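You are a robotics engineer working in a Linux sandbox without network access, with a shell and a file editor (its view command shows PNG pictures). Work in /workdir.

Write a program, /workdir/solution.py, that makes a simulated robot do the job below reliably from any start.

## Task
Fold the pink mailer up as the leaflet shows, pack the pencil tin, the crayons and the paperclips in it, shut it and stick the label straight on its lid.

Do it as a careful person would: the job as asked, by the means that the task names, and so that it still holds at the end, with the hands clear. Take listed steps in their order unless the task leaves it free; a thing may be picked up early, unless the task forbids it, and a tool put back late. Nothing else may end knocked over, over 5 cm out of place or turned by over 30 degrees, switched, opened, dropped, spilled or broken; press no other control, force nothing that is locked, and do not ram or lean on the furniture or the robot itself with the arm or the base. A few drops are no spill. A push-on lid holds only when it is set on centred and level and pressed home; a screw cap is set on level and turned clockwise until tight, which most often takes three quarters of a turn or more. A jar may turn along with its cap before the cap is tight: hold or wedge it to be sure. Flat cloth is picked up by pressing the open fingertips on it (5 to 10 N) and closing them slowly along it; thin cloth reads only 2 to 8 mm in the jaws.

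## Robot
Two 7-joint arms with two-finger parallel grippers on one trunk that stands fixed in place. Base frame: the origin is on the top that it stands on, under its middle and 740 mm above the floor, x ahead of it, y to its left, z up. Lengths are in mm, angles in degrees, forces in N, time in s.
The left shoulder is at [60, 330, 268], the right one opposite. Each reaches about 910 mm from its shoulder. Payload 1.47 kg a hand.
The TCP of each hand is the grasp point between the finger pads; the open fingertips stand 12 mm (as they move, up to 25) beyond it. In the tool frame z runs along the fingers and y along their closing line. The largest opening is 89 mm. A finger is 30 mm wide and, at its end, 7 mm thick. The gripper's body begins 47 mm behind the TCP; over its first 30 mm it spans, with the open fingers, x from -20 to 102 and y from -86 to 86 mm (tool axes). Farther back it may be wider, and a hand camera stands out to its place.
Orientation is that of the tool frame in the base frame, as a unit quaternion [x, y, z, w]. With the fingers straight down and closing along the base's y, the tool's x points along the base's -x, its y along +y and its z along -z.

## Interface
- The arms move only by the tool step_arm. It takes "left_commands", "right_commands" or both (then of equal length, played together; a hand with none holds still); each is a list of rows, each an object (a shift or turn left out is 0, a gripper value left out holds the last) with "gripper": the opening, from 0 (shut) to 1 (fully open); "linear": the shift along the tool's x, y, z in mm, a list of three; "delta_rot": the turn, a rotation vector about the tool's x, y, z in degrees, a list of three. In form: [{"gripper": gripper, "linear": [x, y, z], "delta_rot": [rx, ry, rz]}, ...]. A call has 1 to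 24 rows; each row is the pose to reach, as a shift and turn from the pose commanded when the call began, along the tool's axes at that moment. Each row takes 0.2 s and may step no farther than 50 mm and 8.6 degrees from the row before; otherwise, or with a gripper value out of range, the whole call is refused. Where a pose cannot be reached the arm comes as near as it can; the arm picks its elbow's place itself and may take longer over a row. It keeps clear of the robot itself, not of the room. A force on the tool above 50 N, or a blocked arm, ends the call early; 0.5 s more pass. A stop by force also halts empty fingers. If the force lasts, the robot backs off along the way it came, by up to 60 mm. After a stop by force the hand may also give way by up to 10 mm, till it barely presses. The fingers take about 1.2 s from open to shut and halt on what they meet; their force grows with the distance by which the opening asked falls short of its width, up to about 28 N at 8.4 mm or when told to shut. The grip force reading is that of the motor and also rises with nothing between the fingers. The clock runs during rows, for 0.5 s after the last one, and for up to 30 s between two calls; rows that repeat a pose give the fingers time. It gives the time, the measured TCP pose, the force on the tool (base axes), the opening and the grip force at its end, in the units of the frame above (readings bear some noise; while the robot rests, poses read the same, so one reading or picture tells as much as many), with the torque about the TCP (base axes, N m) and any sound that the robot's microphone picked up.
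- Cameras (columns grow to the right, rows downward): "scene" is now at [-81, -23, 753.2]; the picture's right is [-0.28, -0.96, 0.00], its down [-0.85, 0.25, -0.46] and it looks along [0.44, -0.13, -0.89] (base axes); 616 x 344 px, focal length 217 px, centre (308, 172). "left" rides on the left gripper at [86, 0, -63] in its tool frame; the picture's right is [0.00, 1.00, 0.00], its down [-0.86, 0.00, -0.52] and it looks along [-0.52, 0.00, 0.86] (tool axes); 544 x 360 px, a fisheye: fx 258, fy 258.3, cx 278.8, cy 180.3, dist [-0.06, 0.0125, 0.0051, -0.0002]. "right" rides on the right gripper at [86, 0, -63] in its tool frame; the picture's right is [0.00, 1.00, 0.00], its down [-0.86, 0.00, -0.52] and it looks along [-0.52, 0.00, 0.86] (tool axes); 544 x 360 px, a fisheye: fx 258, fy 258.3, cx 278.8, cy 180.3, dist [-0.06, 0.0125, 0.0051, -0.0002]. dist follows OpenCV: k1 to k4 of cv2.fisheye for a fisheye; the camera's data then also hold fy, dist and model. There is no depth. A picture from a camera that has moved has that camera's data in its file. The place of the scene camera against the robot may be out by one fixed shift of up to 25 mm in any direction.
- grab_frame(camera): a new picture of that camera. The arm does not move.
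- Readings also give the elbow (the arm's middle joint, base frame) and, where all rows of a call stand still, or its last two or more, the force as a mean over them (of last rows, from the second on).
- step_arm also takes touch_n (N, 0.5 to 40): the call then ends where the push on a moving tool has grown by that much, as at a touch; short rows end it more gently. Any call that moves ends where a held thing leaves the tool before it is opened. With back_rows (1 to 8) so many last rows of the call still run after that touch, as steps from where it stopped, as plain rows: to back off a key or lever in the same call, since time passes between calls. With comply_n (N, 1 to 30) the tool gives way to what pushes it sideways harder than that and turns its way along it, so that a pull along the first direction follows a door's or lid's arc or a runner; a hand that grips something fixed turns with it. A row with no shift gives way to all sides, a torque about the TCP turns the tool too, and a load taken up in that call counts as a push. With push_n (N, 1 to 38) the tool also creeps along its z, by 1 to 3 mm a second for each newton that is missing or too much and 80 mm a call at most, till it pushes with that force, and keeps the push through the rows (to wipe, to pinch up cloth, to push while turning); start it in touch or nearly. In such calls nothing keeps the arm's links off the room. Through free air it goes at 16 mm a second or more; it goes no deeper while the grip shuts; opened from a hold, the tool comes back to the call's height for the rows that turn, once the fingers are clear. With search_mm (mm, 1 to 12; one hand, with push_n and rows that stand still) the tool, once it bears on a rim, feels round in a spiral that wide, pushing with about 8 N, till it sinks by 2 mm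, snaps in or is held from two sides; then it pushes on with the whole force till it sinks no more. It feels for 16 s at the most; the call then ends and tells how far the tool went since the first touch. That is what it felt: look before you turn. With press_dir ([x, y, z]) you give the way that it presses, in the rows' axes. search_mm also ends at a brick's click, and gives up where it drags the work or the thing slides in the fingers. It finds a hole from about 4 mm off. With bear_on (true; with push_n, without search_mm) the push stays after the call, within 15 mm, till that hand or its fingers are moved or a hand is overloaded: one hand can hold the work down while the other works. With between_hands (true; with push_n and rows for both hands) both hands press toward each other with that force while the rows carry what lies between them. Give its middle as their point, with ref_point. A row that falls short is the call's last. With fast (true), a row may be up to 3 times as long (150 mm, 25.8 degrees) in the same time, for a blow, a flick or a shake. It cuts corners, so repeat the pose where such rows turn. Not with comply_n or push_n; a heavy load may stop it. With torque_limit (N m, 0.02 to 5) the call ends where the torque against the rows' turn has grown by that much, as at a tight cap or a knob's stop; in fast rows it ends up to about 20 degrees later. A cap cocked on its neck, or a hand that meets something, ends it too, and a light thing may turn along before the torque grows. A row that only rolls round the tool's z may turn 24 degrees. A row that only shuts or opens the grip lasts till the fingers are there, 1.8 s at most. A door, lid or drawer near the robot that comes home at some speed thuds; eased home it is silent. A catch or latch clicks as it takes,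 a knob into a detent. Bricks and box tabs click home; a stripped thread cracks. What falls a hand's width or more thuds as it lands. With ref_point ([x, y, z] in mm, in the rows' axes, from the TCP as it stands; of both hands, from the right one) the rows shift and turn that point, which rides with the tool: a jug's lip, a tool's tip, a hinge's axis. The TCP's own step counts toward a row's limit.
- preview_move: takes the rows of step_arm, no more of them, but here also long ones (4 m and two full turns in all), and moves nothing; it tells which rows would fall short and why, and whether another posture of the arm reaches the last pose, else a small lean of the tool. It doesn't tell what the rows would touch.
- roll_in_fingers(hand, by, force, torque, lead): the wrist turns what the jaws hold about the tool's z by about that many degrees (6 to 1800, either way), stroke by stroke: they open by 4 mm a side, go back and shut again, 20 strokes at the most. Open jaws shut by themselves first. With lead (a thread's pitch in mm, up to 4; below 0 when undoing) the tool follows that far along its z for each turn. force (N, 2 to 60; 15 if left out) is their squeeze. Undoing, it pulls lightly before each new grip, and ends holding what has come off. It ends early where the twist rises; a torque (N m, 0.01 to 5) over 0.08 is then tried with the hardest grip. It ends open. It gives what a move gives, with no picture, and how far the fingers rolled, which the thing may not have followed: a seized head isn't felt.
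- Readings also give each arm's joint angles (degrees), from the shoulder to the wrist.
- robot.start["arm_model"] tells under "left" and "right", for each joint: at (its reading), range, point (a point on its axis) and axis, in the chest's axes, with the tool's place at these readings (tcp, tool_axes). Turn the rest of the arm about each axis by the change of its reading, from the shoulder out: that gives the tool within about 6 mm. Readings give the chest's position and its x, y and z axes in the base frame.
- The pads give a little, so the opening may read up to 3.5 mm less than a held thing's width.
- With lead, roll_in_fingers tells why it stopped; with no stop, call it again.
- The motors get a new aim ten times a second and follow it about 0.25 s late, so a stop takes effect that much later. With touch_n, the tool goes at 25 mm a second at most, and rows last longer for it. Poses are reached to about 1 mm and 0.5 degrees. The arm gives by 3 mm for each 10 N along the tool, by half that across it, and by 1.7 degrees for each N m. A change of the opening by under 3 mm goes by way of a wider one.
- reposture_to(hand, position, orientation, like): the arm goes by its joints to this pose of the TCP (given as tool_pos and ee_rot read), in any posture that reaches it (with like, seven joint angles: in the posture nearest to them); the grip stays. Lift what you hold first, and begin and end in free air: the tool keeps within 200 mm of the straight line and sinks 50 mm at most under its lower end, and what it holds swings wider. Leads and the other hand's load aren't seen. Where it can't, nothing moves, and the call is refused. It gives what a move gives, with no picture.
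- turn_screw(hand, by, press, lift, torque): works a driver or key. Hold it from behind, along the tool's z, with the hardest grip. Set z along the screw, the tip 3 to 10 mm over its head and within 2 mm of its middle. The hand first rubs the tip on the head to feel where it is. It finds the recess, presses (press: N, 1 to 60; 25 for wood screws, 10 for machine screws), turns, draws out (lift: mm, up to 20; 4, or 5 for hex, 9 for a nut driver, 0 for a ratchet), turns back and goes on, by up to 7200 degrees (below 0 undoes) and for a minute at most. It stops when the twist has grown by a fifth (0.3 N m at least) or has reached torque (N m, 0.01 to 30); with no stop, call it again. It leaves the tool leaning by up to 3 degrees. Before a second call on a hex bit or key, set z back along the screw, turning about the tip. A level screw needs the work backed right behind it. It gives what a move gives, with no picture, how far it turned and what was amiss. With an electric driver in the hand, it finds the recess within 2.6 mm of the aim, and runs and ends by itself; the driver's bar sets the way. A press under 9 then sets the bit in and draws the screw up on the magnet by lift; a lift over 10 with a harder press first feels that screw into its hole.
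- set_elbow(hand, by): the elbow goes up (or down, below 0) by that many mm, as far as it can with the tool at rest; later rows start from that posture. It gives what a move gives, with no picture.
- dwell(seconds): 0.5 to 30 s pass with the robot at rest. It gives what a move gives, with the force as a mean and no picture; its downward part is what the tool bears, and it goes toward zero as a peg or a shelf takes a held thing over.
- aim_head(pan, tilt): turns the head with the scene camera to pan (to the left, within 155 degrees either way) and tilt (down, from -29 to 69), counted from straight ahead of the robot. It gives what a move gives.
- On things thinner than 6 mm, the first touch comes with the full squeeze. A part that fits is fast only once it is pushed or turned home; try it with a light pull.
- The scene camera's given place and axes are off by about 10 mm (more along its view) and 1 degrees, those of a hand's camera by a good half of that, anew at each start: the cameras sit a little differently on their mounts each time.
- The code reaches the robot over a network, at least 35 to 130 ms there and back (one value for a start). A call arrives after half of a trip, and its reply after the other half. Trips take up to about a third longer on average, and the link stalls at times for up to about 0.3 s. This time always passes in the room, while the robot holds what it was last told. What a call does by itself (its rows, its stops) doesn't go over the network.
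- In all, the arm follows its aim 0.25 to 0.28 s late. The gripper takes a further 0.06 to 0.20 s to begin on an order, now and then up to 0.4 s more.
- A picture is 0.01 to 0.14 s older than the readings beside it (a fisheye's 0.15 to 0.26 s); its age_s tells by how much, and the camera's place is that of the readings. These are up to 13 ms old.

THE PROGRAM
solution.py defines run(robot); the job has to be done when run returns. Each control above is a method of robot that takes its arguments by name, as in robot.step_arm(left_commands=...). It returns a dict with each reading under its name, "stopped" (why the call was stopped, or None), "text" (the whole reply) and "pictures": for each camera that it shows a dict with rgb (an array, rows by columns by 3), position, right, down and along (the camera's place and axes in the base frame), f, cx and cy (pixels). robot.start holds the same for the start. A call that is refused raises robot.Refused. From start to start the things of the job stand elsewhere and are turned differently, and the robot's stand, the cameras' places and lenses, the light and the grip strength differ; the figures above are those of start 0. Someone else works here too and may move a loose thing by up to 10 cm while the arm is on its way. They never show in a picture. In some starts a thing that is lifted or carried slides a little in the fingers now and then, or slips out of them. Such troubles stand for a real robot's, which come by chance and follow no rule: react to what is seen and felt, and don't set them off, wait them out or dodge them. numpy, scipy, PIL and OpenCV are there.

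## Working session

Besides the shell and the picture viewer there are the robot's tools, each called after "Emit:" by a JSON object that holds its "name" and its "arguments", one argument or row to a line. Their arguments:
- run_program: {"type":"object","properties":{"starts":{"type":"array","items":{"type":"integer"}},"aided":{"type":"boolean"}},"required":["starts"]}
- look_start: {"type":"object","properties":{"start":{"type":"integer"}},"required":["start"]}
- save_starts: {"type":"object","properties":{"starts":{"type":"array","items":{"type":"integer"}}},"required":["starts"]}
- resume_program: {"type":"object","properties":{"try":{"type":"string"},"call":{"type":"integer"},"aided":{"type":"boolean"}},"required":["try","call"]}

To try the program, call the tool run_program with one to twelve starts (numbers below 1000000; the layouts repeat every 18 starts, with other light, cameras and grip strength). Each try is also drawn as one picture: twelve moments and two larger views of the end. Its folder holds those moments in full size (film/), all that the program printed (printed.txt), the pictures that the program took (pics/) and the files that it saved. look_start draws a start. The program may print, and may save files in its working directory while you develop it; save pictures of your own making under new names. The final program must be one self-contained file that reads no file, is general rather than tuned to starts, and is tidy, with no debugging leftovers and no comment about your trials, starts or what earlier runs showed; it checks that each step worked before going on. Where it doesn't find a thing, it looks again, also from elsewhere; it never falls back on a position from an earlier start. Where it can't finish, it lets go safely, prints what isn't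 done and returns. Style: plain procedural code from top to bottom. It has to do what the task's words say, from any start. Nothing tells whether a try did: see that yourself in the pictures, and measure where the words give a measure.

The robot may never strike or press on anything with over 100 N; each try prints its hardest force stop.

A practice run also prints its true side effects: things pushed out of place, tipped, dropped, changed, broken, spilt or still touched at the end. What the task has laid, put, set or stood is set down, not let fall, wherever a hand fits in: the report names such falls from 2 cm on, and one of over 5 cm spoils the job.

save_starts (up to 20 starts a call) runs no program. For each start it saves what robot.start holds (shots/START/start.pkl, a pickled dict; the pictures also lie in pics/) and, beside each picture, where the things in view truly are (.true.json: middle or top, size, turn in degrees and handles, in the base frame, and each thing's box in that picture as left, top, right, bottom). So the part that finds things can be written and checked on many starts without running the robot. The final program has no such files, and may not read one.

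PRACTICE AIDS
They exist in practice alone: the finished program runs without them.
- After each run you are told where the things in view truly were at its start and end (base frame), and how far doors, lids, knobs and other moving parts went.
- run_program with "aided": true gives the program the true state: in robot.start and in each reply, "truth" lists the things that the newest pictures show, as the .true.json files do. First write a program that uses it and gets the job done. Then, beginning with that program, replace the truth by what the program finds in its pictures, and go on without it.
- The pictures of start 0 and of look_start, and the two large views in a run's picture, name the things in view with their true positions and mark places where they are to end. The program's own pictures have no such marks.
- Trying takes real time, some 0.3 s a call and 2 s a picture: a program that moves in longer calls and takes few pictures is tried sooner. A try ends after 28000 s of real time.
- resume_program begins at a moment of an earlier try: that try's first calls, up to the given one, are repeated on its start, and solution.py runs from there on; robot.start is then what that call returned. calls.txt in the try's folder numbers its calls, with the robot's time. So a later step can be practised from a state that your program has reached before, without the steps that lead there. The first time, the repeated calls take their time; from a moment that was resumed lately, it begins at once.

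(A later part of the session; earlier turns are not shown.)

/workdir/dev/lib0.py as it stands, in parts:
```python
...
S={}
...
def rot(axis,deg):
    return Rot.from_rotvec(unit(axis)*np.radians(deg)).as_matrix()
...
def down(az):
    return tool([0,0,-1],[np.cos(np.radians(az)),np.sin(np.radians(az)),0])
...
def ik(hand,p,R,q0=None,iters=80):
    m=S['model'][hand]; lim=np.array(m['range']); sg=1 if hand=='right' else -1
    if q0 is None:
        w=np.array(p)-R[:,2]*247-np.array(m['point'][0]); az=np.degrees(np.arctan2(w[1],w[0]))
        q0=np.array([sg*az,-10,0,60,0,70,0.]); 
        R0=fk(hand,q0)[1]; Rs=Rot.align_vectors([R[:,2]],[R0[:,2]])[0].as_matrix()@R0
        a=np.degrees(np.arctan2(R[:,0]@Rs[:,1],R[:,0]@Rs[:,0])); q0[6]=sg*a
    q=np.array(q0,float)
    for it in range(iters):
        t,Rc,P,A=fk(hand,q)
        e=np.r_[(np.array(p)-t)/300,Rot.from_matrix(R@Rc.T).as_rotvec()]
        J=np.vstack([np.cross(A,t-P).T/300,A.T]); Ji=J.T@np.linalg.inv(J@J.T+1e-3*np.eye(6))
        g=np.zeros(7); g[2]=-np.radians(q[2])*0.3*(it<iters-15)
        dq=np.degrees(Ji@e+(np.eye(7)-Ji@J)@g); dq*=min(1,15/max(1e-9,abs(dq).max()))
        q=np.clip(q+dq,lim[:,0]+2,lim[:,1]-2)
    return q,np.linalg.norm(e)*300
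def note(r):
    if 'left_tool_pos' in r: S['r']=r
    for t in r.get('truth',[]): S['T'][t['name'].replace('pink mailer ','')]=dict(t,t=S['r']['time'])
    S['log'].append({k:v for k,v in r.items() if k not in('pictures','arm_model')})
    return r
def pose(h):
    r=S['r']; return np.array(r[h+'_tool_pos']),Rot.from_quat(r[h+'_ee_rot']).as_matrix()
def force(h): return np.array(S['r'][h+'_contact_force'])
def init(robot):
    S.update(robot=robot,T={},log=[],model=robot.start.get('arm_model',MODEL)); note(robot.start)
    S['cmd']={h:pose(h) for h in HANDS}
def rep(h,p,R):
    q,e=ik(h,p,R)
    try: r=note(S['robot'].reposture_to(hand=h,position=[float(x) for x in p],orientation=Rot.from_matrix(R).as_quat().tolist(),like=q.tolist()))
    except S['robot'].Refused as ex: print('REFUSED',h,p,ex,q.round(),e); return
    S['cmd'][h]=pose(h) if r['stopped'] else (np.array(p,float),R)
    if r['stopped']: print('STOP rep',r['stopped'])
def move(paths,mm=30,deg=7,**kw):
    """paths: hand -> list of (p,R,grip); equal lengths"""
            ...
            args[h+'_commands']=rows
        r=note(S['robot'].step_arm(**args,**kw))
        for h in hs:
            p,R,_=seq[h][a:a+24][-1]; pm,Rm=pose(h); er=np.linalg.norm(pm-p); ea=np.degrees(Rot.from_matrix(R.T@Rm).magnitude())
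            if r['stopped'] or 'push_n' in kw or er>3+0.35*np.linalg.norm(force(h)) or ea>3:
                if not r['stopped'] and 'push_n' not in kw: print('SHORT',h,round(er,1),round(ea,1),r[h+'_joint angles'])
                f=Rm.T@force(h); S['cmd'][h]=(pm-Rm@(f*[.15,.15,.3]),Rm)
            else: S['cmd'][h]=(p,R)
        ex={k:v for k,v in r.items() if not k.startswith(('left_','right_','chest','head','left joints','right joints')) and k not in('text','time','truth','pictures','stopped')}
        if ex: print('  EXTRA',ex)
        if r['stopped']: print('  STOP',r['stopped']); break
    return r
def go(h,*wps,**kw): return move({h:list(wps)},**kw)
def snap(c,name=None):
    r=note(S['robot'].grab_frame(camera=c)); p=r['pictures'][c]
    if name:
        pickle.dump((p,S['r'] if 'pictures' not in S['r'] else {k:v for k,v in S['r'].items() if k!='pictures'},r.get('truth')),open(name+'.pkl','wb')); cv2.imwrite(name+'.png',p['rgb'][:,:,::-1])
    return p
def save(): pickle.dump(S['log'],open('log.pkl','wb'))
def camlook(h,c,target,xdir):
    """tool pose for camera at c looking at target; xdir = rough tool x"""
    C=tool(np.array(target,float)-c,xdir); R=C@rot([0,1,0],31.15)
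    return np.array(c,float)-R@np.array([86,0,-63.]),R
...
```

View /workdir/pics/a.png

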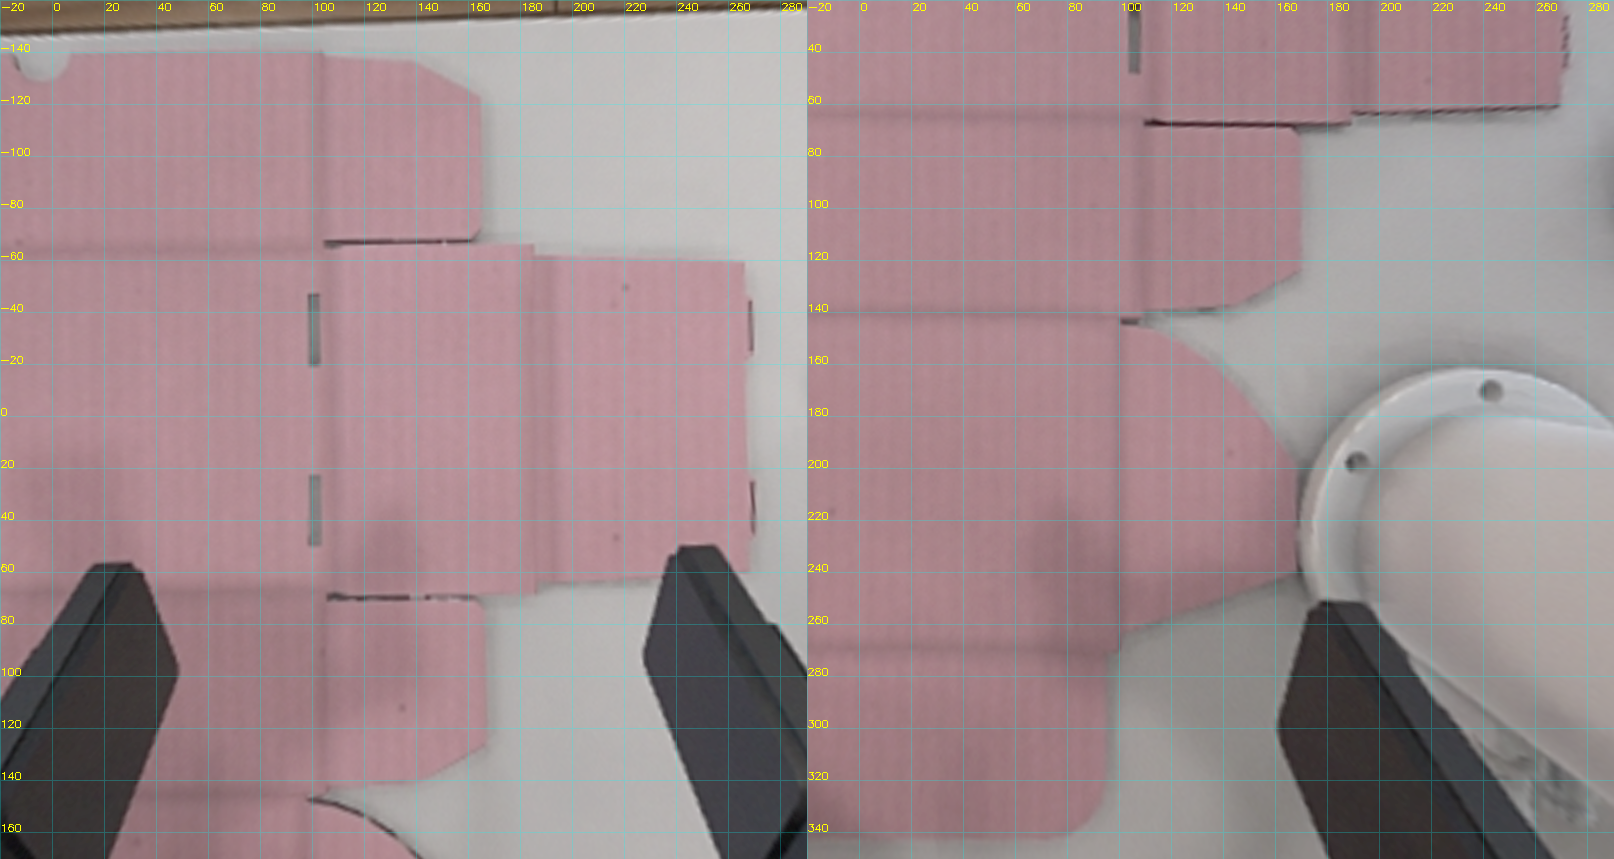

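View /workdir/pics/b.png

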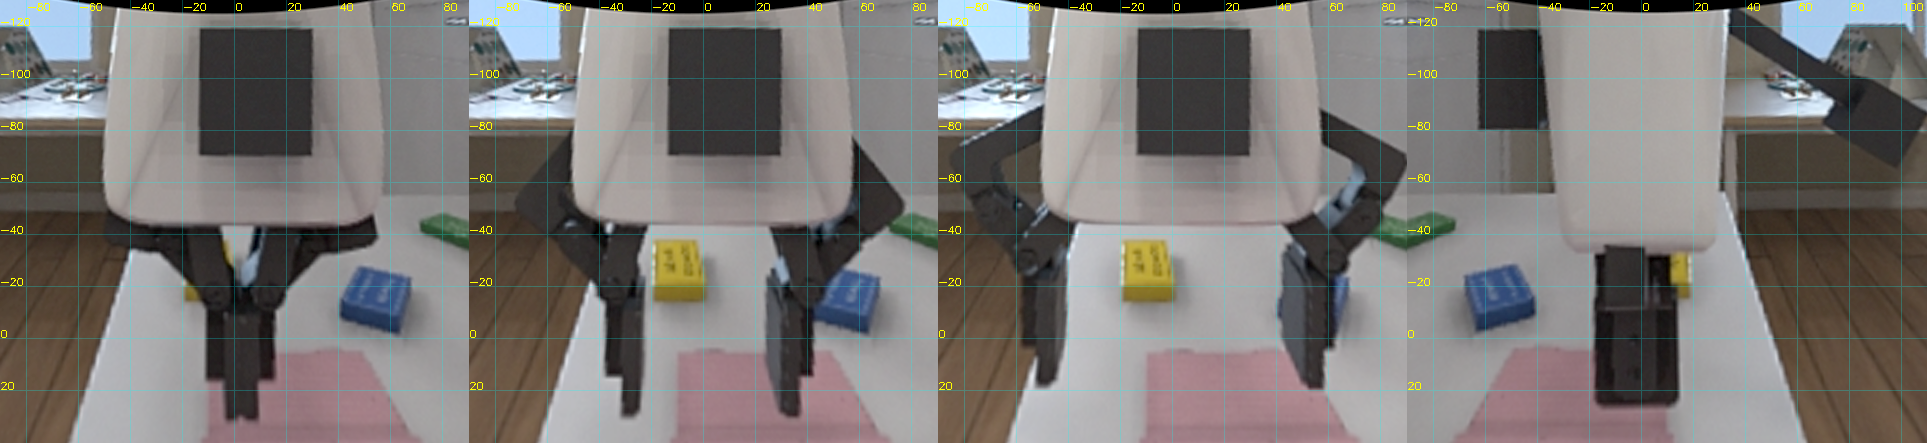

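```bash
cd /workdir; sed -i 's/q0=np.array(\[sg\*az,-10,0,60,0,70,0.\])/q0=np.array([sg*az,-15,0,125,0,70,0.])/' dev/lib0.py
sed -i "s/k not in('text','time','truth','pictures','stopped')/k not in('text','time','truth','pictures','stopped','stops so far')/" dev/lib0.py
cat >> dev/lib0.py <<'E'
def tipz(g): return 12+np.sqrt(55**2-(g/2-9.035)**2)-42.04
def at(p,R,g=0,off=(0,0)):
    """TCP pose that puts the fingertip point (off in tool x,y) at p"""
    return (np.array(p,float)-R@np.array([off[0],off[1],tipz(g)]),R,g)
def ang(*names):
    T=S['T']; return ' '.join(f"{n}={T[n]['now']:.0f}{'' if T[n]['t']==S['r']['time'] else '?'}" for n in names if n in T)
def mp():
    t=S['T']['pink mailer']; return f"{t['centre']} yaw {t['yaw']} tilt {t['tilt']}"+('' if t['t']==S['r']['time'] else '?')
def st(tag,*names):
    T=S['T']; names=names or [n for n in T if 'now' in T[n] and abs(T[n]['now'])>0.5]
    print(f"{S['r']['time']:.0f}s",tag,mp(),ang(*names),'FL',force('left').round(1),'FR',force('right').round(1))
E
cat > dev/e2.py <<'E'
def run(robot):
    init(robot)
    rep('left',[330,200,250],down(0))
    rep('right',[274,-97,150],down(0))
    print(S['r']['left_joint angles'],S['r']['right_joint angles'])
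    R=down(0)
    go('right',at([274,-97,15],R,70)); go('right',at([274,-97,-5],R,70),mm=3,touch_n=3); st('touch'); print(pose('right')[0])
    p=S['cmd']['right'][0]
    go('right',(p+[-24,50,0],R),mm=8,push_n=6); st('drag'); print(pose('right')[0])
    p=S['cmd']['right'][0]
    go('right',(p+[0,47,0],R),mm=8,push_n=6); st('drag');print(pose('right')[0])
    go('right',(None,down(20)),deg=3,push_n=6); st('turn')
    go('right',(None,down(-1.5)),deg=3,push_n=6); st('turn')
    p=S['cmd']['right'][0]
    go('right',(p+[0,0,60],R)); st('up'); snap('scene')
    c=np.array(S['T']['pink mailer']['centre']); c[2]=0
    R=down(-90); R=rot([1,0,0],25)@R
    go('right',at(c+[-30,-70,15],R)); go('right',at(c+[-30,-70,-5],R),mm=3,touch_n=5); go('right',(S['cmd']['right'][0]-[0,0,2],)); st('hold')
    L=down(0)
    go('left',at(c+[162,60,80],L));go('left',at(c+[162,60,10],L)); go('left',at(c+[162,60,-5],L),mm=2,touch_n=2); st('ltouch'); print(pose('left')[0],S['cmd']['left'][0])
    z=pose('left')[0][2]-tipz(0)+0.7
    for x in (143,141,140,139,138.5):
        go('left',at(c+[x,60,z],L,0,(-15,0)),(None,),(None,)); st(f'x {x}'); print(S['r'].get('left_mean force'))
    for a in (2,4,7,10,15,20,30,40,50,60,70,80,90,80,70,60,50,40,30,20):
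        r=74.5 if a<10 else 73 if a<20 else 60
        Lt=rot([0,1,0],min(a,25))@L
        go('left',at(c+[64+r*np.cos(np.radians(a))+1.5,60,z+r*np.sin(np.radians(a))],Lt,0,(-15,0)),(None,),(None,),(None,),mm=4); st(f'a {a}'); print('      ',S['r'].get('left_mean force'))
        if a in(90,): snap('scene'); snap('left')
    for i in range(3): note(robot.dwell(seconds=5)); st('wait')
    print(S['r']['left_joint angles'],S['r']['right_joint angles'])
    save()
E
cat dev/lib0.py dev/e2.py > solution.py
```

```text
(no output)
```

Emit:
{"name": "run_program", "arguments": {
  "starts": [0],
  "aided": true
}}

```text
start 0: the program ran to its end; ended at 87 s after 46 calls; force stops 0; side effects: order box is still touched; picture: runs/006_start0/film.png
truly, at the start (base frame, mm): pink mailer middle [274.0, -97.0, 2.0], turned 91.0 degrees; pencil tin middle [30.0, -553.0, 8.0], turned -59.0 degrees; pink mailer inside top [270.0, -97.0, 3.0], turned 91.0 degrees; crayons middle [338.0, -481.0, 9.0], turned -88.0 degrees; paperclips middle [189.0, -430.0, 8.0], turned 61.0 degrees; label middle [266.0, 286.0, 75.0], turned 62.0 degrees; pink mailer front wall middle [376.0, -94.0, 2.0], turned to 0.0 degrees (shut 90.0, open 0.0); pink mailer right front ear middle [371.0, 39.0, 2.0], turned to -0.0 degrees (shut 90.0, open 0.0); pink mailer right outer wall middle [271.0, 49.0, 2.0], turned to -0.0 degrees (shut 90.0, open 0.0); pink mailer left front ear middle [378.0, -228.0, 2.0], turned to -0.0 degrees (shut 90.0, open 0.0); pink mailer right wall top middle [270.0, 90.0, 2.0], turned to 0.0 degrees (shut 90.0, open 0.0); pink mailer right inner wall middle [269.0, 130.0, 2.0], turned to 0.0 degrees (shut 90.0, open 0.0); pink mailer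 left outer wall middle [278.0, -243.0, 2.0], turned to -0.0 degrees (shut 90.0, open 0.0); pink mailer back wall middle [173.0, -100.0, 2.0], turned to -0.0 degrees (shut 90.0, open 0.0); pink mailer right back ear middle [171.0, 34.0, 2.0], turned to 0.0 degrees (shut 90.0, open 0.0); pink mailer left wall top middle [279.0, -284.0, 2.0], turned to 0.0 degrees (shut 90.0, open 0.0)
truly, at the end (base frame, mm): pink mailer middle [260.0, -66.0, 2.0], turned 92.0 degrees; pencil tin middle [30.0, -553.0, 8.0], turned -59.0 degrees; pink mailer inside top [256.0, -66.0, 3.0], turned 92.0 degrees; paperclips middle [189.0, -430.0, 8.0], turned 61.0 degrees; label middle [266.0, 286.0, 75.0], turned 62.0 degrees; pink mailer front wall middle [361.0, -62.0, 2.0], turned to 0.0 degrees (shut 90.0, open 0.0); pink mailer left outer wall middle [266.0, -212.0, 2.0], turned to 0.0 degrees (shut 90.0, open 0.0); pink mailer left back ear middle [166.0, -204.0, 2.0], turned to 0.0 degrees (shut 90.0, open 0.0); pink mailer right front ear middle [355.0, 72.0, 2.0], turned to 0.0 degrees (shut 90.0, open 0.0); pink mailer back wall middle [159.0, -71.0, 2.0], turned to 0.0 degrees (shut 90.0, open 0.0); pink mailer left wall top middle [268.0, -253.0, 2.0], turned to 0.0 degrees (shut 90.0, open 0.0); pink mailer left front ear middle [366.0, -196.0, 2.0], turned to -0.0 degrees (shut 90.0, open 0.0); pink mailer left inner wall middle [270.0, -293.0, 2.0], turned to -0.0 degrees (shut 90.0, open 0.0); pink mailer left lid wing middle [64.0, -200.0, 2.0], turned to 0.0 degrees (shut 90.0, open 0.0); pink mailer right outer wall middle [254.0, 80.0, 2.0], turned to -0.0 degrees (shut 90.0, open 0.0); pink mailer lid middle [59.0, -75.0, 2.0], turned to -0.0 degrees (shut 90.0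, open 0.0)
truly, parts that move: pink mailer front wall turns from 90 (shut) to 0 (open) degrees: 0 at the start, 0 to 0.1 on the way, 0 at the end; pink mailer right front ear turns from 90 (shut) to 0 (open) degrees: -0 at the start, -0 to -0 on the way, 0 at the end; pink mailer right outer wall turns from 90 (shut) to 0 (open) degrees: -0 at the start, -0 to -0 on the way, -0 at the end; pink mailer left front ear turns from 90 (shut) to 0 (open) degrees: -0 at the start, -0 to -0 on the way, -0 at the end; pink mailer right wall top turns from 90 (shut) to 0 (open) degrees: 0 at the start, 0 to 0 on the way, 0 at the end; pink mailer right inner wall turns from 90 (shut) to 0 (open) degrees: 0 at the start, 0 to 0 on the way, -0 at the end; pink mailer left outer wall turns from 90 (shut) to 0 (open) degrees: -0 at the start, -0 to -0 on the way, 0 at the end; pink mailer back wall turns from 90 (shut) to 0 (open) degrees: -0 at the start, -0 to -0 on the way, 0 at the end
     [-0.23, 0.05, 0.09]
40s a 4 [260.0, -66.0, 2.0] yaw 92.0 tilt 0  FL [ 0.7 -0.9 -0.4] FR [-0.2 -0.4  2.6]
       [0.0, 0.17, 0.27]
41s a 7 [260.0, -66.0, 2.0] yaw 92.0 tilt 0  FL [-0.3  0.1 -0.2] FR [ 0.3 -0.4  1.5]
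       [-0.31, 0.01, 0.13]
42s a 10 [260.0, -66.0, 2.0] yaw 92.0 tilt 0  FL [0.4 0.9 0.2] FR [-1.2 -0.7  1.4]
       [-0.16, 0.04, 0.1]
44s a 15 [260.0, -66.0, 2.0] yaw 92.0 tilt 0  FL [ 0.6  0.6 -0.4] FR [ 0.3 -0.7  2.1]
       [0.12, 0.04, -0.02]
46s a 20 [260.0, -66.0, 2.0] yaw 92.0 tilt 0  FL [ 0.5 -0.1  0.5] FR [-0.2  0.7  2.4]
       [-0.02, -0.02, -0.07]
48s a 30 [260.0, -66.0, 2.0] yaw 92.0 tilt 0  FL [ 0.3 -0.4 -0.4] FR [-0.4  0.1  2.1]
       [0.12, -0.21, -0.05]
50s a 40 [260.0, -66.0, 2.0] yaw 92.0 tilt 0  FL [ 0.4  0.3 -0.1] FR [ 0.3 -0.2  2.1]
       [0.08, 0.07, -0.11]
51s a 50 [260.0, -66.0, 2.0] yaw 92.0 tilt 0  FL [-0.2 -0.6  0. ] FR [0.2 0.  1.9]
       [-0.1, -0.08, -0.12]
53s a 60 [260.0, -66.0, 2.0] yaw 92.0 tilt 0  FL [-0.1  0.   0.4] FR [-0.3  1.1  2.6]
       [0.26, 0.09, 0.38]
55s a 70 [260.0, -66.0, 2.0] yaw 92.0 tilt 0  FL [ 0.4 -0.1  0.1] FR [ 0.  -1.3  2.2]
       [0.09, -0.1, 0.17]
56s a 80 [260.0, -66.0, 2.0] yaw 92.0 tilt 0  FL [-0.3  1.2  0. ] FR [1.  0.2 1.6]
       [-0.14, 0.31, 0.06]
58s a 90 [260.0, -66.0, 2.0] yaw 92.0 tilt 0  FL [ 0.4 -0.3  0.2] FR [-0.3 -0.1  2.2]
       [0.02, -0.35, 0.06]
60s a 80 [260.0, -66.0, 2.0] yaw 92.0 tilt 0  FL [ 0.  -0.5 -0.4] FR [-0.2 -0.6  1.7]
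       [-0.07, -0.04, -0.12]
62s a 70 [260.0, -66.0, 2.0] yaw 92.0 tilt 0  FL [ 0.3  0.1 -0.2] FR [-0.4  0.3  1.8]
       [-0.12, 0.23, -0.1]
64s a 60 [260.0, -66.0, 2.0] yaw 92.0 tilt 0  FL [-0.1  0.3 -0.5] FR [-0.4  0.5  2. ]
       [-0.31, 0.18, 0.07]
65s a 50 [260.0, -66.0, 2.0] yaw 92.0 tilt 0  FL [ 0.1 -0.6  0.3] FR [-1.8 -0.6  2. ]
       [-0.17, 0.21, -0.11]
67s a 40 [260.0, -66.0, 2.0] yaw 92.0 tilt 0  FL [ 0.  -0.7  0.4] FR [-0.5  1.   2.3]
       [-0.01, 0.14, -0.03]
69s a 30 [260.0, -66.0, 2.0] yaw 92.0 tilt 0  FL [ 0.2 -0.7 -0.2] FR [-0.1 -0.7  2.6]
       [0.26, -0.09, -0.04]
71s a 20 [260.0, -66.0, 2.0] yaw 92.0 tilt 0  FL [-0.1 -0.6  0. ] FR [0.4 0.3 2.9]
       [0.26, 0.14, 0.11]
76s wait [260.0, -66.0, 2.0] yaw 92.0 tilt 0  FL [ 0.1 -0.6  0.2] FR [ 0.  -0.3  2.2]
82s wait [260.0, -66.0, 2.0] yaw 92.0 tilt 0  FL [0.8 0.2 1.3] FR [0.5 1.3 3.1]
87s wait [260.0, -66.0, 2.0] yaw 92.0 tilt 0  FL [ 0.  1. -1.] FR [-0.7 -0.5  1.4]
[24.0, 30.2, 16.7, 109.4, 5.1, 57.2, 36.3] [84.6, -27.7, -85.1, 180.7, -57.3, 3.2, 147.6]
```

```bash
cd /workdir; cat $(ls -d runs/* | tail -1)/printed.txt | cut -c1-250
```

```text
[24.4, -35.0, 1.2, 144.5, 0.6, 70.5, 25.2] [45.8, -24.2, 1.8, 154.1, 1.0, 50.1, 46.7]
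  EXTRA {'stopped in row 6 (right hand)': "the force on the tool changed by as much as was asked; the commanded pose now lies on the row's line, as far along as the tool got"}
  STOP stopped in row 6 (right hand): the force on the tool changed by as much as was asked; the commanded pose now lies on the row's line, as far along as the tool got
10s touch [274.0, -97.0, 2.0] yaw 91.0 tilt 0  FL [ 0.6 -0.1  0.4] FR [0.9 1.3 0.4]
[274.4 -96.9  21.6]
12s drag [260.0, -75.0, 2.0] yaw 92.0 tilt 0  FL [-0.2  0.3 -0.3] FR [ 0.5 -2.4  6.8]
[250.3 -46.6  21.3]
  EXTRA {'stopped in row 5 (right hand)': 'the held thing left the tool; the commanded pose is now the measured one'}
  STOP stopped in row 5 (right hand): the held thing left the tool; the commanded pose is now the measured one
14s drag [260.0, -66.0, 2.0] yaw 93.0 tilt 0  FL [-0.6  0.1  1.1] FR [-0.4  0.8  3. ]
[249.7 -25.3  21.6]
16s turn [260.0, -66.0, 2.0] yaw 93.0 tilt 0  FL [-0.7  0.3  0.1] FR [0.5 0.7 5.3]
18s turn [260.0, -66.0, 2.0] yaw 92.0 tilt 0  FL [ 0.   0.4 -0.1] FR [1.  0.5 5.3]
19s up [260.0, -67.0, 2.0] yaw 92.0 tilt 0  FL [ 0.9 -0.6  0.5] FR [ 0.  -0.5  0. ]
  EXTRA {'stopped in row 4 (right hand)': "the force on the tool changed by as much as was asked; the commanded pose now lies on the row's line, as far along as the tool got"}
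  STOP stopped in row 4 (right hand): the force on the tool changed by as much as was asked; the commanded pose now lies on the row's line, as far along as the tool got
26s hold [260.0, -66.0, 2.0] yaw 92.0 tilt 0  FL [-0.9 -0.6  0. ] FR [-0.9  1.8 10. ]
  EXTRA {'stopped in row 7 (left hand)': "the force on the tool changed by as much as was asked; the commanded pose now lies on the row's line, as far along as the tool got"}
  STOP stopped in row 7 (left hand): the force on the tool changed by as much as was asked; the commanded pose now lies on the row's line, as far along as the tool got
31s ltouch [260.0, -66.0, 2.0] yaw 92.0 tilt 0  FL [0.4 0.2 0.1] FR [ 0.1 -0.8  1.6]
[421.2  -6.5  24.4] [421.13999997  -6.52997012  24.37005994]
32s x 143 [260.0, -66.0, 2.0] yaw 92.0 tilt 0  FL [-0.1  0.4 -0.9] FR [-0.2  0.1  2.3]
[-0.03, 0.18, 0.31]
34s x 141 [260.0, -66.0, 2.0] yaw 92.0 tilt 0  FL [ 0.6 -0.6  0.4] FR [-0.2 -0.4  2.6]
[-0.29, 0.06, 0.16]
35s x 140 [260.0, -66.0, 2.0] yaw 92.0 tilt 0  FL [ 0.3 -1.   0.7] FR [-0.6  0.   2.5]
[0.16, 0.11, 0.07]
36s x 139 [260.0, -66.0, 2.0] yaw 92.0 tilt 0  FL [ 0.1 -0.4  0.4] FR [-1.   0.1  1.7]
[-0.25, 0.31, 0.16]
37s x 138.5 [260.0, -66.0, 2.0] yaw 92.0 tilt 0  FL [-0.4  0.7  0.5] FR [0.  0.2 2. ]
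[-0.02, -0.11, 0.03]
38s a 2 [260.0, -66.0, 2.0] yaw 92.0 tilt 0  FL [-0.4  0.7  0. ] FR [-0.7 -1.5  2.4]
       [-0.23, 0.05, 0.09]
40s a 4 [260.0, -66.0, 2.0] yaw 92.0 tilt 0  FL [ 0.7 -0.9 -0.4] FR [-0.2 -0.4  2.6]
       [0.0, 0.17, 0.27]
41s a 7 [260.0, -66.0, 2.0] yaw 92.0 tilt 0  FL [-0.3  0.1 -0.2] FR [ 0.3 -0.4  1.5]
       [-0.31, 0.01, 0.13]
42s a 10 [260.0, -66.0, 2.0] yaw 92.0 tilt 0  FL [0.4 0.9 0.2] FR [-1.2 -0.7  1.4]
       [-0.16, 0.04, 0.1]
44s a 15 [260.0, -66.0, 2.0] yaw 92.0 tilt 0  FL [ 0.6  0.6 -0.4] FR [ 0.3 -0.7  2.1]
       [0.12, 0.04, -0.02]
46s a 20 [260.0, -66.0, 2.0] yaw 92.0 tilt 0  FL [ 0.5 -0.1  0.5] FR [-0.2  0.7  2.4]
       [-0.02, -0.02, -0.07]
48s a 30 [260.0, -66.0, 2.0] yaw 92.0 tilt 0  FL [ 0.3 -0.4 -0.4] FR [-0.4  0.1  2.1]
       [0.12, -0.21, -0.05]
50s a 40 [260.0, -66.0, 2.0] yaw 92.0 tilt 0  FL [ 0.4  0.3 -0.1] FR [ 0.3 -0.2  2.1]
       [0.08, 0.07, -0.11]
51s a 50 [260.0, -66.0, 2.0] yaw 92.0 tilt 0  FL [-0.2 -0.6  0. ] FR [0.2 0.  1.9]
       [-0.1, -0.08, -0.12]
53s a 60 [260.0, -66.0, 2.0] yaw 92.0 tilt 0  FL [-0.1  0.   0.4] FR [-0.3  1.1  2.6]
       [0.26, 0.09, 0.38]
55s a 70 [260.0, -66.0, 2.0] yaw 92.0 tilt 0  FL [ 0.4 -0.1  0.1] FR [ 0.  -1.3  2.2]
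       [0.09, -0.1, 0.17]
56s a 80 [260.0, -66.0, 2.0] yaw 92.0 tilt 0  FL [-0.3  1.2  0. ] FR [1.  0.2 1.6]
       [-0.14, 0.31, 0.06]
58s a 90 [260.0, -66.0, 2.0] yaw 92.0 tilt 0  FL [ 0.4 -0.3  0.2] FR [-0.3 -0.1  2.2]
       [0.02, -0.35, 0.06]
60s a 80 [260.0, -66.0, 2.0] yaw 92.0 tilt 0  FL [ 0.  -0.5 -0.4] FR [-0.2 -0.6  1.7]
       [-0.07, -0.04, -0.12]
62s a 70 [260.0, -66.0, 2.0] yaw 92.0 tilt 0  FL [ 0.3  0.1 -0.2] FR [-0.4  0.3  1.8]
       [-0.12, 0.23, -0.1]
64s a 60 [260.0, -66.0, 2.0] yaw 92.0 tilt 0  FL [-0.1  0.3 -0.5] FR [-0.4  0.5  2. ]
       [-0.31, 0.18, 0.07]
65s a 50 [260.0, -66.0, 2.0] yaw 92.0 tilt 0  FL [ 0.1 -0.6  0.3] FR [-1.8 -0.6  2. ]
       [-0.17, 0.21, -0.11]
67s a 40 [260.0, -66.0, 2.0] yaw 92.0 tilt 0  FL [ 0.  -0.7  0.4] FR [-0.5  1.   2.3]
       [-0.01, 0.14, -0.03]
69s a 30 [260.0, -66.0, 2.0] yaw 92.0 tilt 0  FL [ 0.2 -0.7 -0.2] FR [-0.1 -0.7  2.6]
       [0.26, -0.09, -0.04]
71s a 20 [260.0, -66.0, 2.0] yaw 92.0 tilt 0  FL [-0.1 -0.6  0. ] FR [0.4 0.3 2.9]
       [0.26, 0.14, 0.11]
76s wait [260.0, -66.0, 2.0] yaw 92.0 tilt 0  FL [ 0.1 -0.6  0.2] FR [ 0.  -0.3  2.2]
82s wait [260.0, -66.0, 2.0] yaw 92.0 tilt 0  FL [0.8 0.2 1.3] FR [0.5 1.3 3.1]
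87s wait [260.0, -66.0, 2.0] yaw 92.0 tilt 0  FL [ 0.  1. -1.] FR [-0.7 -0.5  1.4]
[24.0, 30.2, 16.7, 109.4, 5.1, 57.2, 36.3] [84.6, -27.7, -85.1, 180.7, -57.3, 3.2, 147.6]
```

```bash
cd /workdir; cat >> dev/lib0.py <<'E'
import builtins
def print(*a):
    with open('out.txt','a') as f: builtins.print(*[str(x).replace("the force on the tool changed by as much as was asked; the commanded pose now lies on the row's line, as far along as the tool got",'touch') for x in a],file=f)
FLAT={'pink mailer':(0,0),'front wall':(0,-64),'back wall':(0,64),'right outer wall':(108,0),'left outer wall':(-108,0)}
def frame():
    T=S['T']; A=[];B=[]
    for n,uv in FLAT.items():
        if n in T and T[n]['t']==S['r']['time']: A.append(complex(*uv)); B.append(complex(*T[n].get('pivot',T[n]['centre'])[:2]))
    A=np.array(A);B=np.array(B); w=np.sum((B-B.mean())*np.conj(A-A.mean()))+3000*np.exp(1j*np.radians(T['pink mailer']['yaw'])); w/=abs(w); c=B.mean()-w*A.mean()
    S['c']=np.array([c.real,c.imag,0]); S['M']=rot([0,0,1],np.degrees(np.angle(w)))
def W(p): return S['c']+S['M']@np.array(p,float)
def mat(p,R,g=0,off=(0,0)): return at(W(p),S['M']@R,g,off)
def mf(h): return (S['M'].T@np.array(S['r'].get(h+'_mean force',S['r'][h+'_contact_force']))).round(2)
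def mtip(h,g=0,off=(0,0)):
    p,R=pose(h); return S['M'].T@(p+R@np.array([off[0],off[1],tipz(g)])-S['c'])
def st(tag,*names):
    T=S['T']; names=names or [n for n in T if 'now' in T[n] and abs(T[n]['now'])>0.5]
    print(f"{len(S['log'])-1} {S['r']['time']:.0f}s",tag,mp(),ang(*names),'FL',mf('left'),'FR',mf('right'))
H=(None,)
E
sed -i "s/if ex: print('  EXTRA',ex)/ex={k:v for k,v in ex.items() if not k.startswith('stopped in')}\n        if ex: print('  EXTRA',ex)/" dev/lib0.py
cat > dev/e3.py <<'E'
def run(robot):
    init(robot); frame()
    rep('left',*camlook('left',[220,-97,400],[220,-97,0],[1,0,0])); snap('left'); frame()
    rep('left',[330,200,250],down(0))
    R=down(-90)
    rep('right',*mat([-90,30,120],R)[:2])
    go('right',mat([-90,30,15],R)); go('right',mat([-90,30,-5],R),mm=2,touch_n=5); go('right',(S['cmd']['right'][0]-[0,0,4],),H,H,H); st('hold'); print(mtip('right'))
    L=down(-90)
    # friction of the tip on the held card
    go('left',mat([150,-30,100],L));go('left',mat([150,-30,10],L)); go('left',mat([150,-30,-5],L),mm=2,touch_n=3); print(mtip('left'))
    for k in range(4):
        go('left',mat([150,-30+5*k,0],L),H,H,H,mm=2); st('rub')
    go('left',mat([150,-10,60],L),mat([70,-160,60],L),mat([70,-160,8],L)); go('left',mat([70,-160,-5],L),mm=2,touch_n=2); st('ltouch'); print(mtip('left'))
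    z=mtip('left')[2]+0.7
    v=-142
    while v<-135:
        go('left',mat([70,v,z],L,0,(-15,0)),H,H,H); st(f'v {v}')
        if mf('left')[1]<-5: break
        v+=0.5
    r0=-v-64
    for a in (2,4,7,10,15,20,30,40,50,60,70,80,90,80,70,60,50,40,30,20):
        r=r0 if a<10 else r0-1.5 if a<20 else 60
        Lt=rot([1,0,0],min(a,25))@L
        go('left',mat([70,-64-r*np.cos(np.radians(a))-1.5*np.sin(np.radians(a)),z+r*np.sin(np.radians(a))],Lt,0,(-15,0)),H,H,H,mm=4); st(f'a {a}')
        if a in(90,): snap('scene')
    for i in range(3): note(robot.dwell(seconds=5)); st('wait')
    print(S['r']['left_joint angles'],S['r']['right_joint angles'])
    save()
E
cat dev/lib0.py dev/e3.py > solution.py; cat > o <<'E'
#!/bin/bash
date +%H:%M; cd /workdir; d=$(ls -d runs/* | sort -V | tail -1); echo $d; cut -c1-${1:-260} $d/out.txt
E
chmod +x o
```

```text
(no output)
```

Emit:
{"name": "run_program", "arguments": {
  "starts": [0],
  "aided": true
}}

```text
start 0: the program ran to its end; ended at 101 s after 54 calls; force stops 0; side effects: order box is still touched; picture: runs/007_start0/film.png
truly, at the start (base frame, mm): pink mailer middle [274.0, -97.0, 2.0], turned 91.0 degrees; pencil tin middle [30.0, -553.0, 8.0], turned -59.0 degrees; pink mailer inside top [270.0, -97.0, 3.0], turned 91.0 degrees; crayons middle [338.0, -481.0, 9.0], turned -88.0 degrees; paperclips middle [189.0, -430.0, 8.0], turned 61.0 degrees; label middle [266.0, 286.0, 75.0], turned 62.0 degrees; pink mailer front wall middle [376.0, -94.0, 2.0], turned to 0.0 degrees (shut 90.0, open 0.0); pink mailer right front ear middle [371.0, 39.0, 2.0], turned to -0.0 degrees (shut 90.0, open 0.0); pink mailer right outer wall middle [271.0, 49.0, 2.0], turned to -0.0 degrees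 (shut 90.0, open 0.0); pink mailer left front ear middle [378.0, -228.0, 2.0], turned to -0.0 degrees (shut 90.0, open 0.0); pink mailer right wall top middle [270.0, 90.0, 2.0], turned to 0.0 degrees (shut 90.0, open 0.0); pink mailer right inner wall middle [269.0, 130.0, 2.0], turned to 0.0 degrees (shut 90.0, open 0.0); pink mailer left outer wall middle [278.0, -243.0, 2.0], turned to -0.0 degrees (shut 90.0, open 0.0); pink mailer back wall middle [173.0, -100.0, 2.0], turned to -0.0 degrees (shut 90.0, open 0.0); pink mailer right back ear middle [171.0, 34.0, 2.0], turned to 0.0 degrees (shut 90.0, open 0.0); pink mailer left wall top middle [279.0, -284.0, 2.0], turned to 0.0 degrees (shut 90.0, open 0.0)
truly, at the end (base frame, mm): pink mailer middle [271.0, -97.0, 2.0], turned 93.0 degrees; pencil tin middle [30.0, -553.0, 8.0], turned -59.0 degrees; pink mailer inside top [267.0, -97.0, 3.0], turned 93.0 degrees; crayons middle [338.0, -481.0, 9.0], turned -88.0 degrees; paperclips middle [189.0, -430.0, 8.0], turned 61.0 degrees; label middle [266.0, 286.0, 75.0], turned 62.0 degrees; pink mailer left outer wall middle [278.0, -243.0, 2.0], turned to 0.0 degrees (shut 90.0, open 0.0); pink mailer left back ear middle [177.0, -235.0, 2.0], turned to 0.0 degrees (shut 90.0, open 0.0); pink mailer front wall middle [373.0, -92.0, 2.0], turned to 0.0 degrees (shut 90.0, open 0.0); pink mailer right front ear middle [365.0, 41.0, 2.0], turned to -0.0 degrees (shut 90.0, open 0.0); pink mailer left wall top middle [280.0, -284.0, 2.0], turned to -0.0 degrees (shut 90.0, open 0.0); pink mailer back wall middle [170.0, -102.0, 2.0], turned to -0.0 degrees (shut 90.0, open 0.0); pink mailer left front ear middle [377.0, -226.0, 2.0], turned to 0.0 degrees (shut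 90.0, open 0.0); pink mailer left inner wall middle [282.0, -324.0, 2.0], turned to 0.0 degrees (shut 90.0, open 0.0); pink mailer right outer wall middle [265.0, 49.0, 2.0], turned to -0.0 degrees (shut 90.0, open 0.0); pink mailer left lid wing middle [76.0, -231.0, 2.0], turned to 0.0 degrees (shut 90.0, open 0.0)
truly, parts that move: pink mailer front wall turns from 90 (shut) to 0 (open) degrees: 0 at the start, 0 to 0 on the way, 0 at the end; pink mailer right front ear turns from 90 (shut) to 0 (open) degrees: -0 at the start, -0 to -0 on the way, -0 at the end; pink mailer right outer wall turns from 90 (shut) to 0 (open) degrees: -0 at the start, -0 to -0 on the way, -0 at the end; pink mailer left front ear turns from 90 (shut) to 0 (open) degrees: -0 at the start, -0 to -0 on the way, 0 at the end; pink mailer right wall top turns from 90 (shut) to 0 (open) degrees: 0 at the start, 0 to 0.1 on the way, 0.1 at the end; pink mailer right inner wall turns from 90 (shut) to 0 (open) degrees: 0 at the start, 0 to 0 on the way, -0 at the end; pink mailer left outer wall turns from 90 (shut) to 0 (open) degrees: -0 at the start, -0 to -0 on the way, 0 at the end; pink mailer back wall turns from 90 (shut) to 0 (open) degrees: -0 at the start, -0 to -0 on the way, -0 at the end
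```

```bash
/workdir/o
```

```text
13:35
runs/007_start0
  STOP stopped in row 9 (right hand): touch
7 16s hold [275.0, -97.0, 2.0] yaw 91.0 tilt 0  FL [-0.09 -0.37  0.08] FR [-2.86  4.08 12.82]
[-89.69718873  29.86243574   3.08741935]
  STOP stopped in row 6 (left hand): touch
[149.60796159 -30.03315858   2.98722568]
11 22s rub [275.0, -97.0, 2.0] yaw 91.0 tilt 0  FL [-0.51  1.87  4.72] FR [0.05 0.19 0.9 ]
12 24s rub [274.0, -97.0, 2.0] yaw 92.0 tilt 0  FL [ 0.45 -2.24  4.19] FR [-0.57  0.09  0.78]
13 26s rub [272.0, -97.0, 2.0] yaw 92.0 tilt 0  FL [ 0.31 -1.95  4.25] FR [-0.33 -0.08  1.  ]
14 28s rub [271.0, -97.0, 2.0] yaw 93.0 tilt 0  FL [ 1.22 -2.13  4.88] FR [0.08 0.15 0.95]
  STOP stopped in row 6 (left hand): touch
16 32s ltouch [271.0, -97.0, 2.0] yaw 93.0 tilt 0  FL [-0.1  0.   0.7] FR [-0.91 -0.38  0.4 ]
[  69.89761584 -159.71392672    0.38722568]
17 34s v -142 [271.0, -97.0, 2.0] yaw 93.0 tilt 0  FL [-0.09  0.27 -0.35] FR [0.04 0.1  0.55]
18 35s v -141.5 [271.0, -97.0, 2.0] yaw 93.0 tilt 0  FL [-0.14 -0.16  0.3 ] FR [0.16 0.44 0.44]
19 36s v -141.0 [271.0, -97.0, 2.0] yaw 93.0 tilt 0  FL [ 0.11 -0.09 -0.14] FR [0.09 0.14 0.05]
20 38s v -140.5 [271.0, -97.0, 2.0] yaw 93.0 tilt 0  FL [-0.04  0.06 -0.25] FR [-0.27  0.02  0.15]
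21 39s v -140.0 [271.0, -97.0, 2.0] yaw 93.0 tilt 0  FL [-0.1  -0.01  0.09] FR [-0.11 -0.04  0.23]
22 40s v -139.5 [271.0, -97.0, 2.0] yaw 93.0 tilt 0  FL [ 0.22 -0.09  0.14] FR [ 0.17 -0.17  0.63]
23 42s v -139.0 [271.0, -97.0, 2.0] yaw 93.0 tilt 0  FL [ 0.21 -0.25 -0.3 ] FR [-0.05 -0.08  0.07]
24 43s v -138.5 [271.0, -97.0, 2.0] yaw 93.0 tilt 0  FL [ 0.03 -0.05 -0.21] FR [ 0.05 -0.08  0.05]
25 44s v -138.0 [271.0, -97.0, 2.0] yaw 93.0 tilt 0  FL [ 0.44 -0.01 -0.01] FR [-0.01  0.07  0.61]
26 46s v -137.5 [271.0, -97.0, 2.0] yaw 93.0 tilt 0  FL [0.15 0.14 0.05] FR [-0.05  0.02  0.11]
27 47s v -137.0 [271.0, -97.0, 2.0] yaw 93.0 tilt 0  FL [0.07 0.19 0.19] FR [-0.19  0.06  0.18]
28 48s v -136.5 [271.0, -97.0, 2.0] yaw 93.0 tilt 0  FL [ 0.09 -0.2   0.2 ] FR [ 0.03 -0.19  0.24]
29 50s v -136.0 [271.0, -97.0, 2.0] yaw 93.0 tilt 0  FL [ 0.13 -0.07 -0.04] FR [ 0.19 -0.    0.17]
30 51s v -135.5 [271.0, -97.0, 2.0] yaw 93.0 tilt 0  FL [-0.15 -0.11 -0.1 ] FR [0.12 0.26 0.05]
31 52s a 2 [271.0, -97.0, 2.0] yaw 93.0 tilt 0  FL [ 0.12  0.13 -0.07] FR [-0.01  0.08  0.07]
32 54s a 4 [271.0, -97.0, 2.0] yaw 93.0 tilt 0  FL [ 0.19  0.14 -0.09] FR [ 0.3  -0.13  0.37]
33 55s a 7 [271.0, -97.0, 2.0] yaw 93.0 tilt 0  FL [-0.16 -0.05  0.05] FR [ 0.08 -0.16  0.29]
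34 57s a 10 [271.0, -97.0, 2.0] yaw 93.0 tilt 0  FL [0.01 0.06 0.04] FR [-0.05  0.11  0.07]
35 58s a 15 [271.0, -97.0, 2.0] yaw 93.0 tilt 0  FL [0.26 0.1  0.18] FR [-0.17 -0.12  0.21]
36 60s a 20 [271.0, -97.0, 2.0] yaw 93.0 tilt 0  FL [-0.2   0.1   0.11] FR [-0.29 -0.02  0.37]
37 62s a 30 [271.0, -97.0, 2.0] yaw 93.0 tilt 0  FL [0.26 0.05 0.17] FR [-0.06 -0.21  0.14]
38 63s a 40 [271.0, -97.0, 2.0] yaw 93.0 tilt 0  FL [-0.17 -0.07 -0.3 ] FR [-0.11 -0.21  0.32]
39 65s a 50 [271.0, -97.0, 2.0] yaw 93.0 tilt 0  FL [ 0.12  0.25 -0.2 ] FR [-0.07  0.2   0.48]
40 67s a 60 [271.0, -97.0, 2.0] yaw 93.0 tilt 0  FL [ 0.17  0.26 -0.02] FR [-0.01 -0.31  0.24]
41 68s a 70 [271.0, -97.0, 2.0] yaw 93.0 tilt 0  FL [-0.04  0.26  0.23] FR [0.1  0.22 0.23]
42 70s a 80 [271.0, -97.0, 2.0] yaw 93.0 tilt 0  FL [-0.01  0.27 -0.03] FR [-0.13 -0.07  0.44]
43 72s a 90 [271.0, -97.0, 2.0] yaw 93.0 tilt 0  FL [ 0.07  0.24 -0.22] FR [-0.27  0.22  0.32]
45 74s a 80 [271.0, -97.0, 2.0] yaw 93.0 tilt 0  FL [-0.28 -0.05 -0.1 ] FR [ 0.34  0.01 -0.04]
46 76s a 70 [271.0, -97.0, 2.0] yaw 93.0 tilt 0  FL [0.52 0.02 0.05] FR [-0.01  0.2   0.19]
47 77s a 60 [271.0, -97.0, 2.0] yaw 93.0 tilt 0  FL [-0.03 -0.12  0.42] FR [ 0.08 -0.19  0.2 ]
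48 79s a 50 [271.0, -97.0, 2.0] yaw 93.0 tilt 0  FL [-0.26  0.24  0.09] FR [-0.15 -0.01  0.21]
49 81s a 40 [271.0, -97.0, 2.0] yaw 93.0 tilt 0  FL [ 0.13 -0.06 -0.17] FR [-0.11 -0.04  0.13]
50 83s a 30 [271.0, -97.0, 2.0] yaw 93.0 tilt 0  FL [-0.16 -0.14  0.16] FR [-0.11 -0.27  0.52]
51 84s a 20 [271.0, -97.0, 2.0] yaw 93.0 tilt 0  FL [ 0.18  0.07 -0.18] FR [-0.02 -0.25  0.13]
52 90s wait [271.0, -97.0, 2.0] yaw 93.0 tilt 0  FL [-0.03  0.05  0.03] FR [-0.08  0.    0.3 ]
53 95s wait [271.0, -97.0, 2.0] yaw 93.0 tilt 0  FL [ 0.11 -0.06 -0.16] FR [ 0.03 -0.04  0.35]
54 101s wait [271.0, -97.0, 2.0] yaw 93.0 tilt 0  FL [0.   0.07 0.05] FR [ 0.05 -0.1   0.29]
[22.1, 33.7, 19.9, 104.7, 2.9, 58.7, 39.8] [35.9, -18.1, 2.1, 176.1, 2.4, 21.9, 34.1]
```

```bash
cd /workdir; cat >> dev/lib0.py <<'E'
def go(h,*wps,**kw):
    paths={h:list(wps)}
    for o in S.get('hold',()):
        if o!=h: paths[o]=[H]*len(wps)
    return move(paths,**kw)
E
python3 - <<'E'
s=open('/workdir/dev/e3.py').read()
s=s.replace("    L=down(-90)\n","    L=down(-90); S['hold']=['right']\n")
s=s.replace("[-90,30,","[-60,30,").replace("[150,-30,100]","[150,30,100]").replace("[150,-30,10]","[150,30,10]").replace("[150,-30,-5]","[150,30,-5]").replace("[150,-30+5*k,0]","[150+5*k,30,0]").replace("[150,-10,60]","[165,30,60]")
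s=s.replace("mat([70,-160,60],L),","mat([165,-160,60],L),mat([70,-160,60],L),").replace("[70,","[-50,").replace("    v=-142\n","    v=-142; frame()\n").replace("R=down(-90)\n    rep","R=down(180)\n    rep")
s=s.replace("[-60,30,","[-30,45,").replace("[-50,","[-26,").replace(",30,",",45,").replace("20,45,40","20,30,40").replace("40,45,20","40,30,20")
open('/workdir/dev/e3.py','w').write(s)
E
cat dev/lib0.py dev/e3.py > solution.py
```

```text
(no output)
```

Emit:
{"name": "run_program", "arguments": {
  "starts": [0],
  "aided": true
}}

```text
start 0: the program ran to its end; ended at 103 s after 54 calls; force stops 0; side effects: order box is still touched; picture: runs/008_start0/film.png
truly, at the start (base frame, mm): pink mailer middle [274.0, -97.0, 2.0], turned 91.0 degrees; pencil tin middle [30.0, -553.0, 8.0], turned -59.0 degrees; pink mailer inside top [270.0, -97.0, 3.0], turned 91.0 degrees; crayons middle [338.0, -481.0, 9.0], turned -88.0 degrees; paperclips middle [189.0, -430.0, 8.0], turned 61.0 degrees; label middle [266.0, 286.0, 75.0], turned 62.0 degrees; pink mailer front wall middle [376.0, -94.0, 2.0], turned to 0.0 degrees (shut 90.0, open 0.0); pink mailer right front ear middle [371.0, 39.0, 2.0], turned to -0.0 degrees (shut 90.0, open 0.0); pink mailer right outer wall middle [271.0, 49.0, 2.0], turned to -0.0 degrees (shut 90.0, open 0.0); pink mailer left front ear middle [378.0, -228.0, 2.0], turned to -0.0 degrees (shut 90.0, open 0.0); pink mailer right wall top middle [270.0, 90.0, 2.0], turned to 0.0 degrees (shut 90.0, open 0.0); pink mailer right inner wall middle [269.0, 130.0, 2.0], turned to 0.0 degrees (shut 90.0, open 0.0); pink mailer left outer wall middle [278.0, -243.0, 2.0], turned to -0.0 degrees (shut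 90.0, open 0.0); pink mailer back wall middle [173.0, -100.0, 2.0], turned to -0.0 degrees (shut 90.0, open 0.0); pink mailer right back ear middle [171.0, 34.0, 2.0], turned to 0.0 degrees (shut 90.0, open 0.0); pink mailer left wall top middle [279.0, -284.0, 2.0], turned to 0.0 degrees (shut 90.0, open 0.0)
truly, at the end (base frame, mm): pink mailer middle [270.0, -96.0, 2.0], turned 91.0 degrees; pencil tin middle [30.0, -553.0, 8.0], turned -59.0 degrees; pink mailer inside top [266.0, -96.0, 3.0], turned 91.0 degrees; crayons middle [338.0, -481.0, 9.0], turned -88.0 degrees; paperclips middle [189.0, -430.0, 8.0], turned 61.0 degrees; label middle [266.0, 286.0, 75.0], turned 62.0 degrees; pink mailer front wall middle [372.0, -94.0, 2.0], turned to 0.0 degrees (shut 90.0, open 0.0); pink mailer back wall middle [169.0, -98.0, 2.0], turned to -0.0 degrees (shut 90.0, open 0.0); pink mailer left back ear middle [173.0, -232.0, 2.0], turned to 0.0 degrees (shut 90.0, open 0.0); pink mailer left front ear middle [374.0, -227.0, 2.0], turned to -0.0 degrees (shut 90.0, open 0.0); pink mailer left outer wall middle [274.0, -242.0, 2.0], turned to 0.0 degrees (shut 90.0, open 0.0); pink mailer left wall top middle [275.0, -283.0, 2.0], turned to -0.0 degrees (shut 90.0, open 0.0); pink mailer lid middle [69.0, -101.0, 2.0], turned to 0.0 degrees (shut 90.0, open 0.0); pink mailer right front ear middle [367.0, 40.0, 2.0], turned to -0.0 degrees (shut 90.0, open 0.0); pink mailer right back ear middle [167.0, 36.0, 2.0], turned to 0.0 degrees (shut 90.0, open 0.0); pink mailer right outer wall middle [267.0, 50.0, 2.0], turned to -0.0 degrees (shut 90.0, open 0.0)
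truly, parts that move: pink mailer front wall turns from 90 (shut) to 0 (open) degrees: 0 at the start, 0 to 0 on the way, 0 at the end; pink mailer right front ear turns from 90 (shut) to 0 (open) degrees: -0 at the start, -0 to -0 on the way, -0 at the end; pink mailer right outer wall turns from 90 (shut) to 0 (open) degrees: -0 at the start, -0 to -0 on the way, -0 at the end; pink mailer left front ear turns from 90 (shut) to 0 (open) degrees: -0 at the start, -0 to -0 on the way, -0 at the end; pink mailer right wall top turns from 90 (shut) to 0 (open) degrees: 0 at the start, 0 to 0.1 on the way, 0.1 at the end; pink mailer right inner wall turns from 90 (shut) to 0 (open) degrees: 0 at the start, 0 to 0 on the way, -0 at the end; pink mailer left outer wall turns from 90 (shut) to 0 (open) degrees: -0 at the start, -0 to -0 on the way, 0 at the end; pink mailer back wall turns from 90 (shut) to 0 (open) degrees: -0 at the start, -0 to -0 on the way, -0 at the end
```

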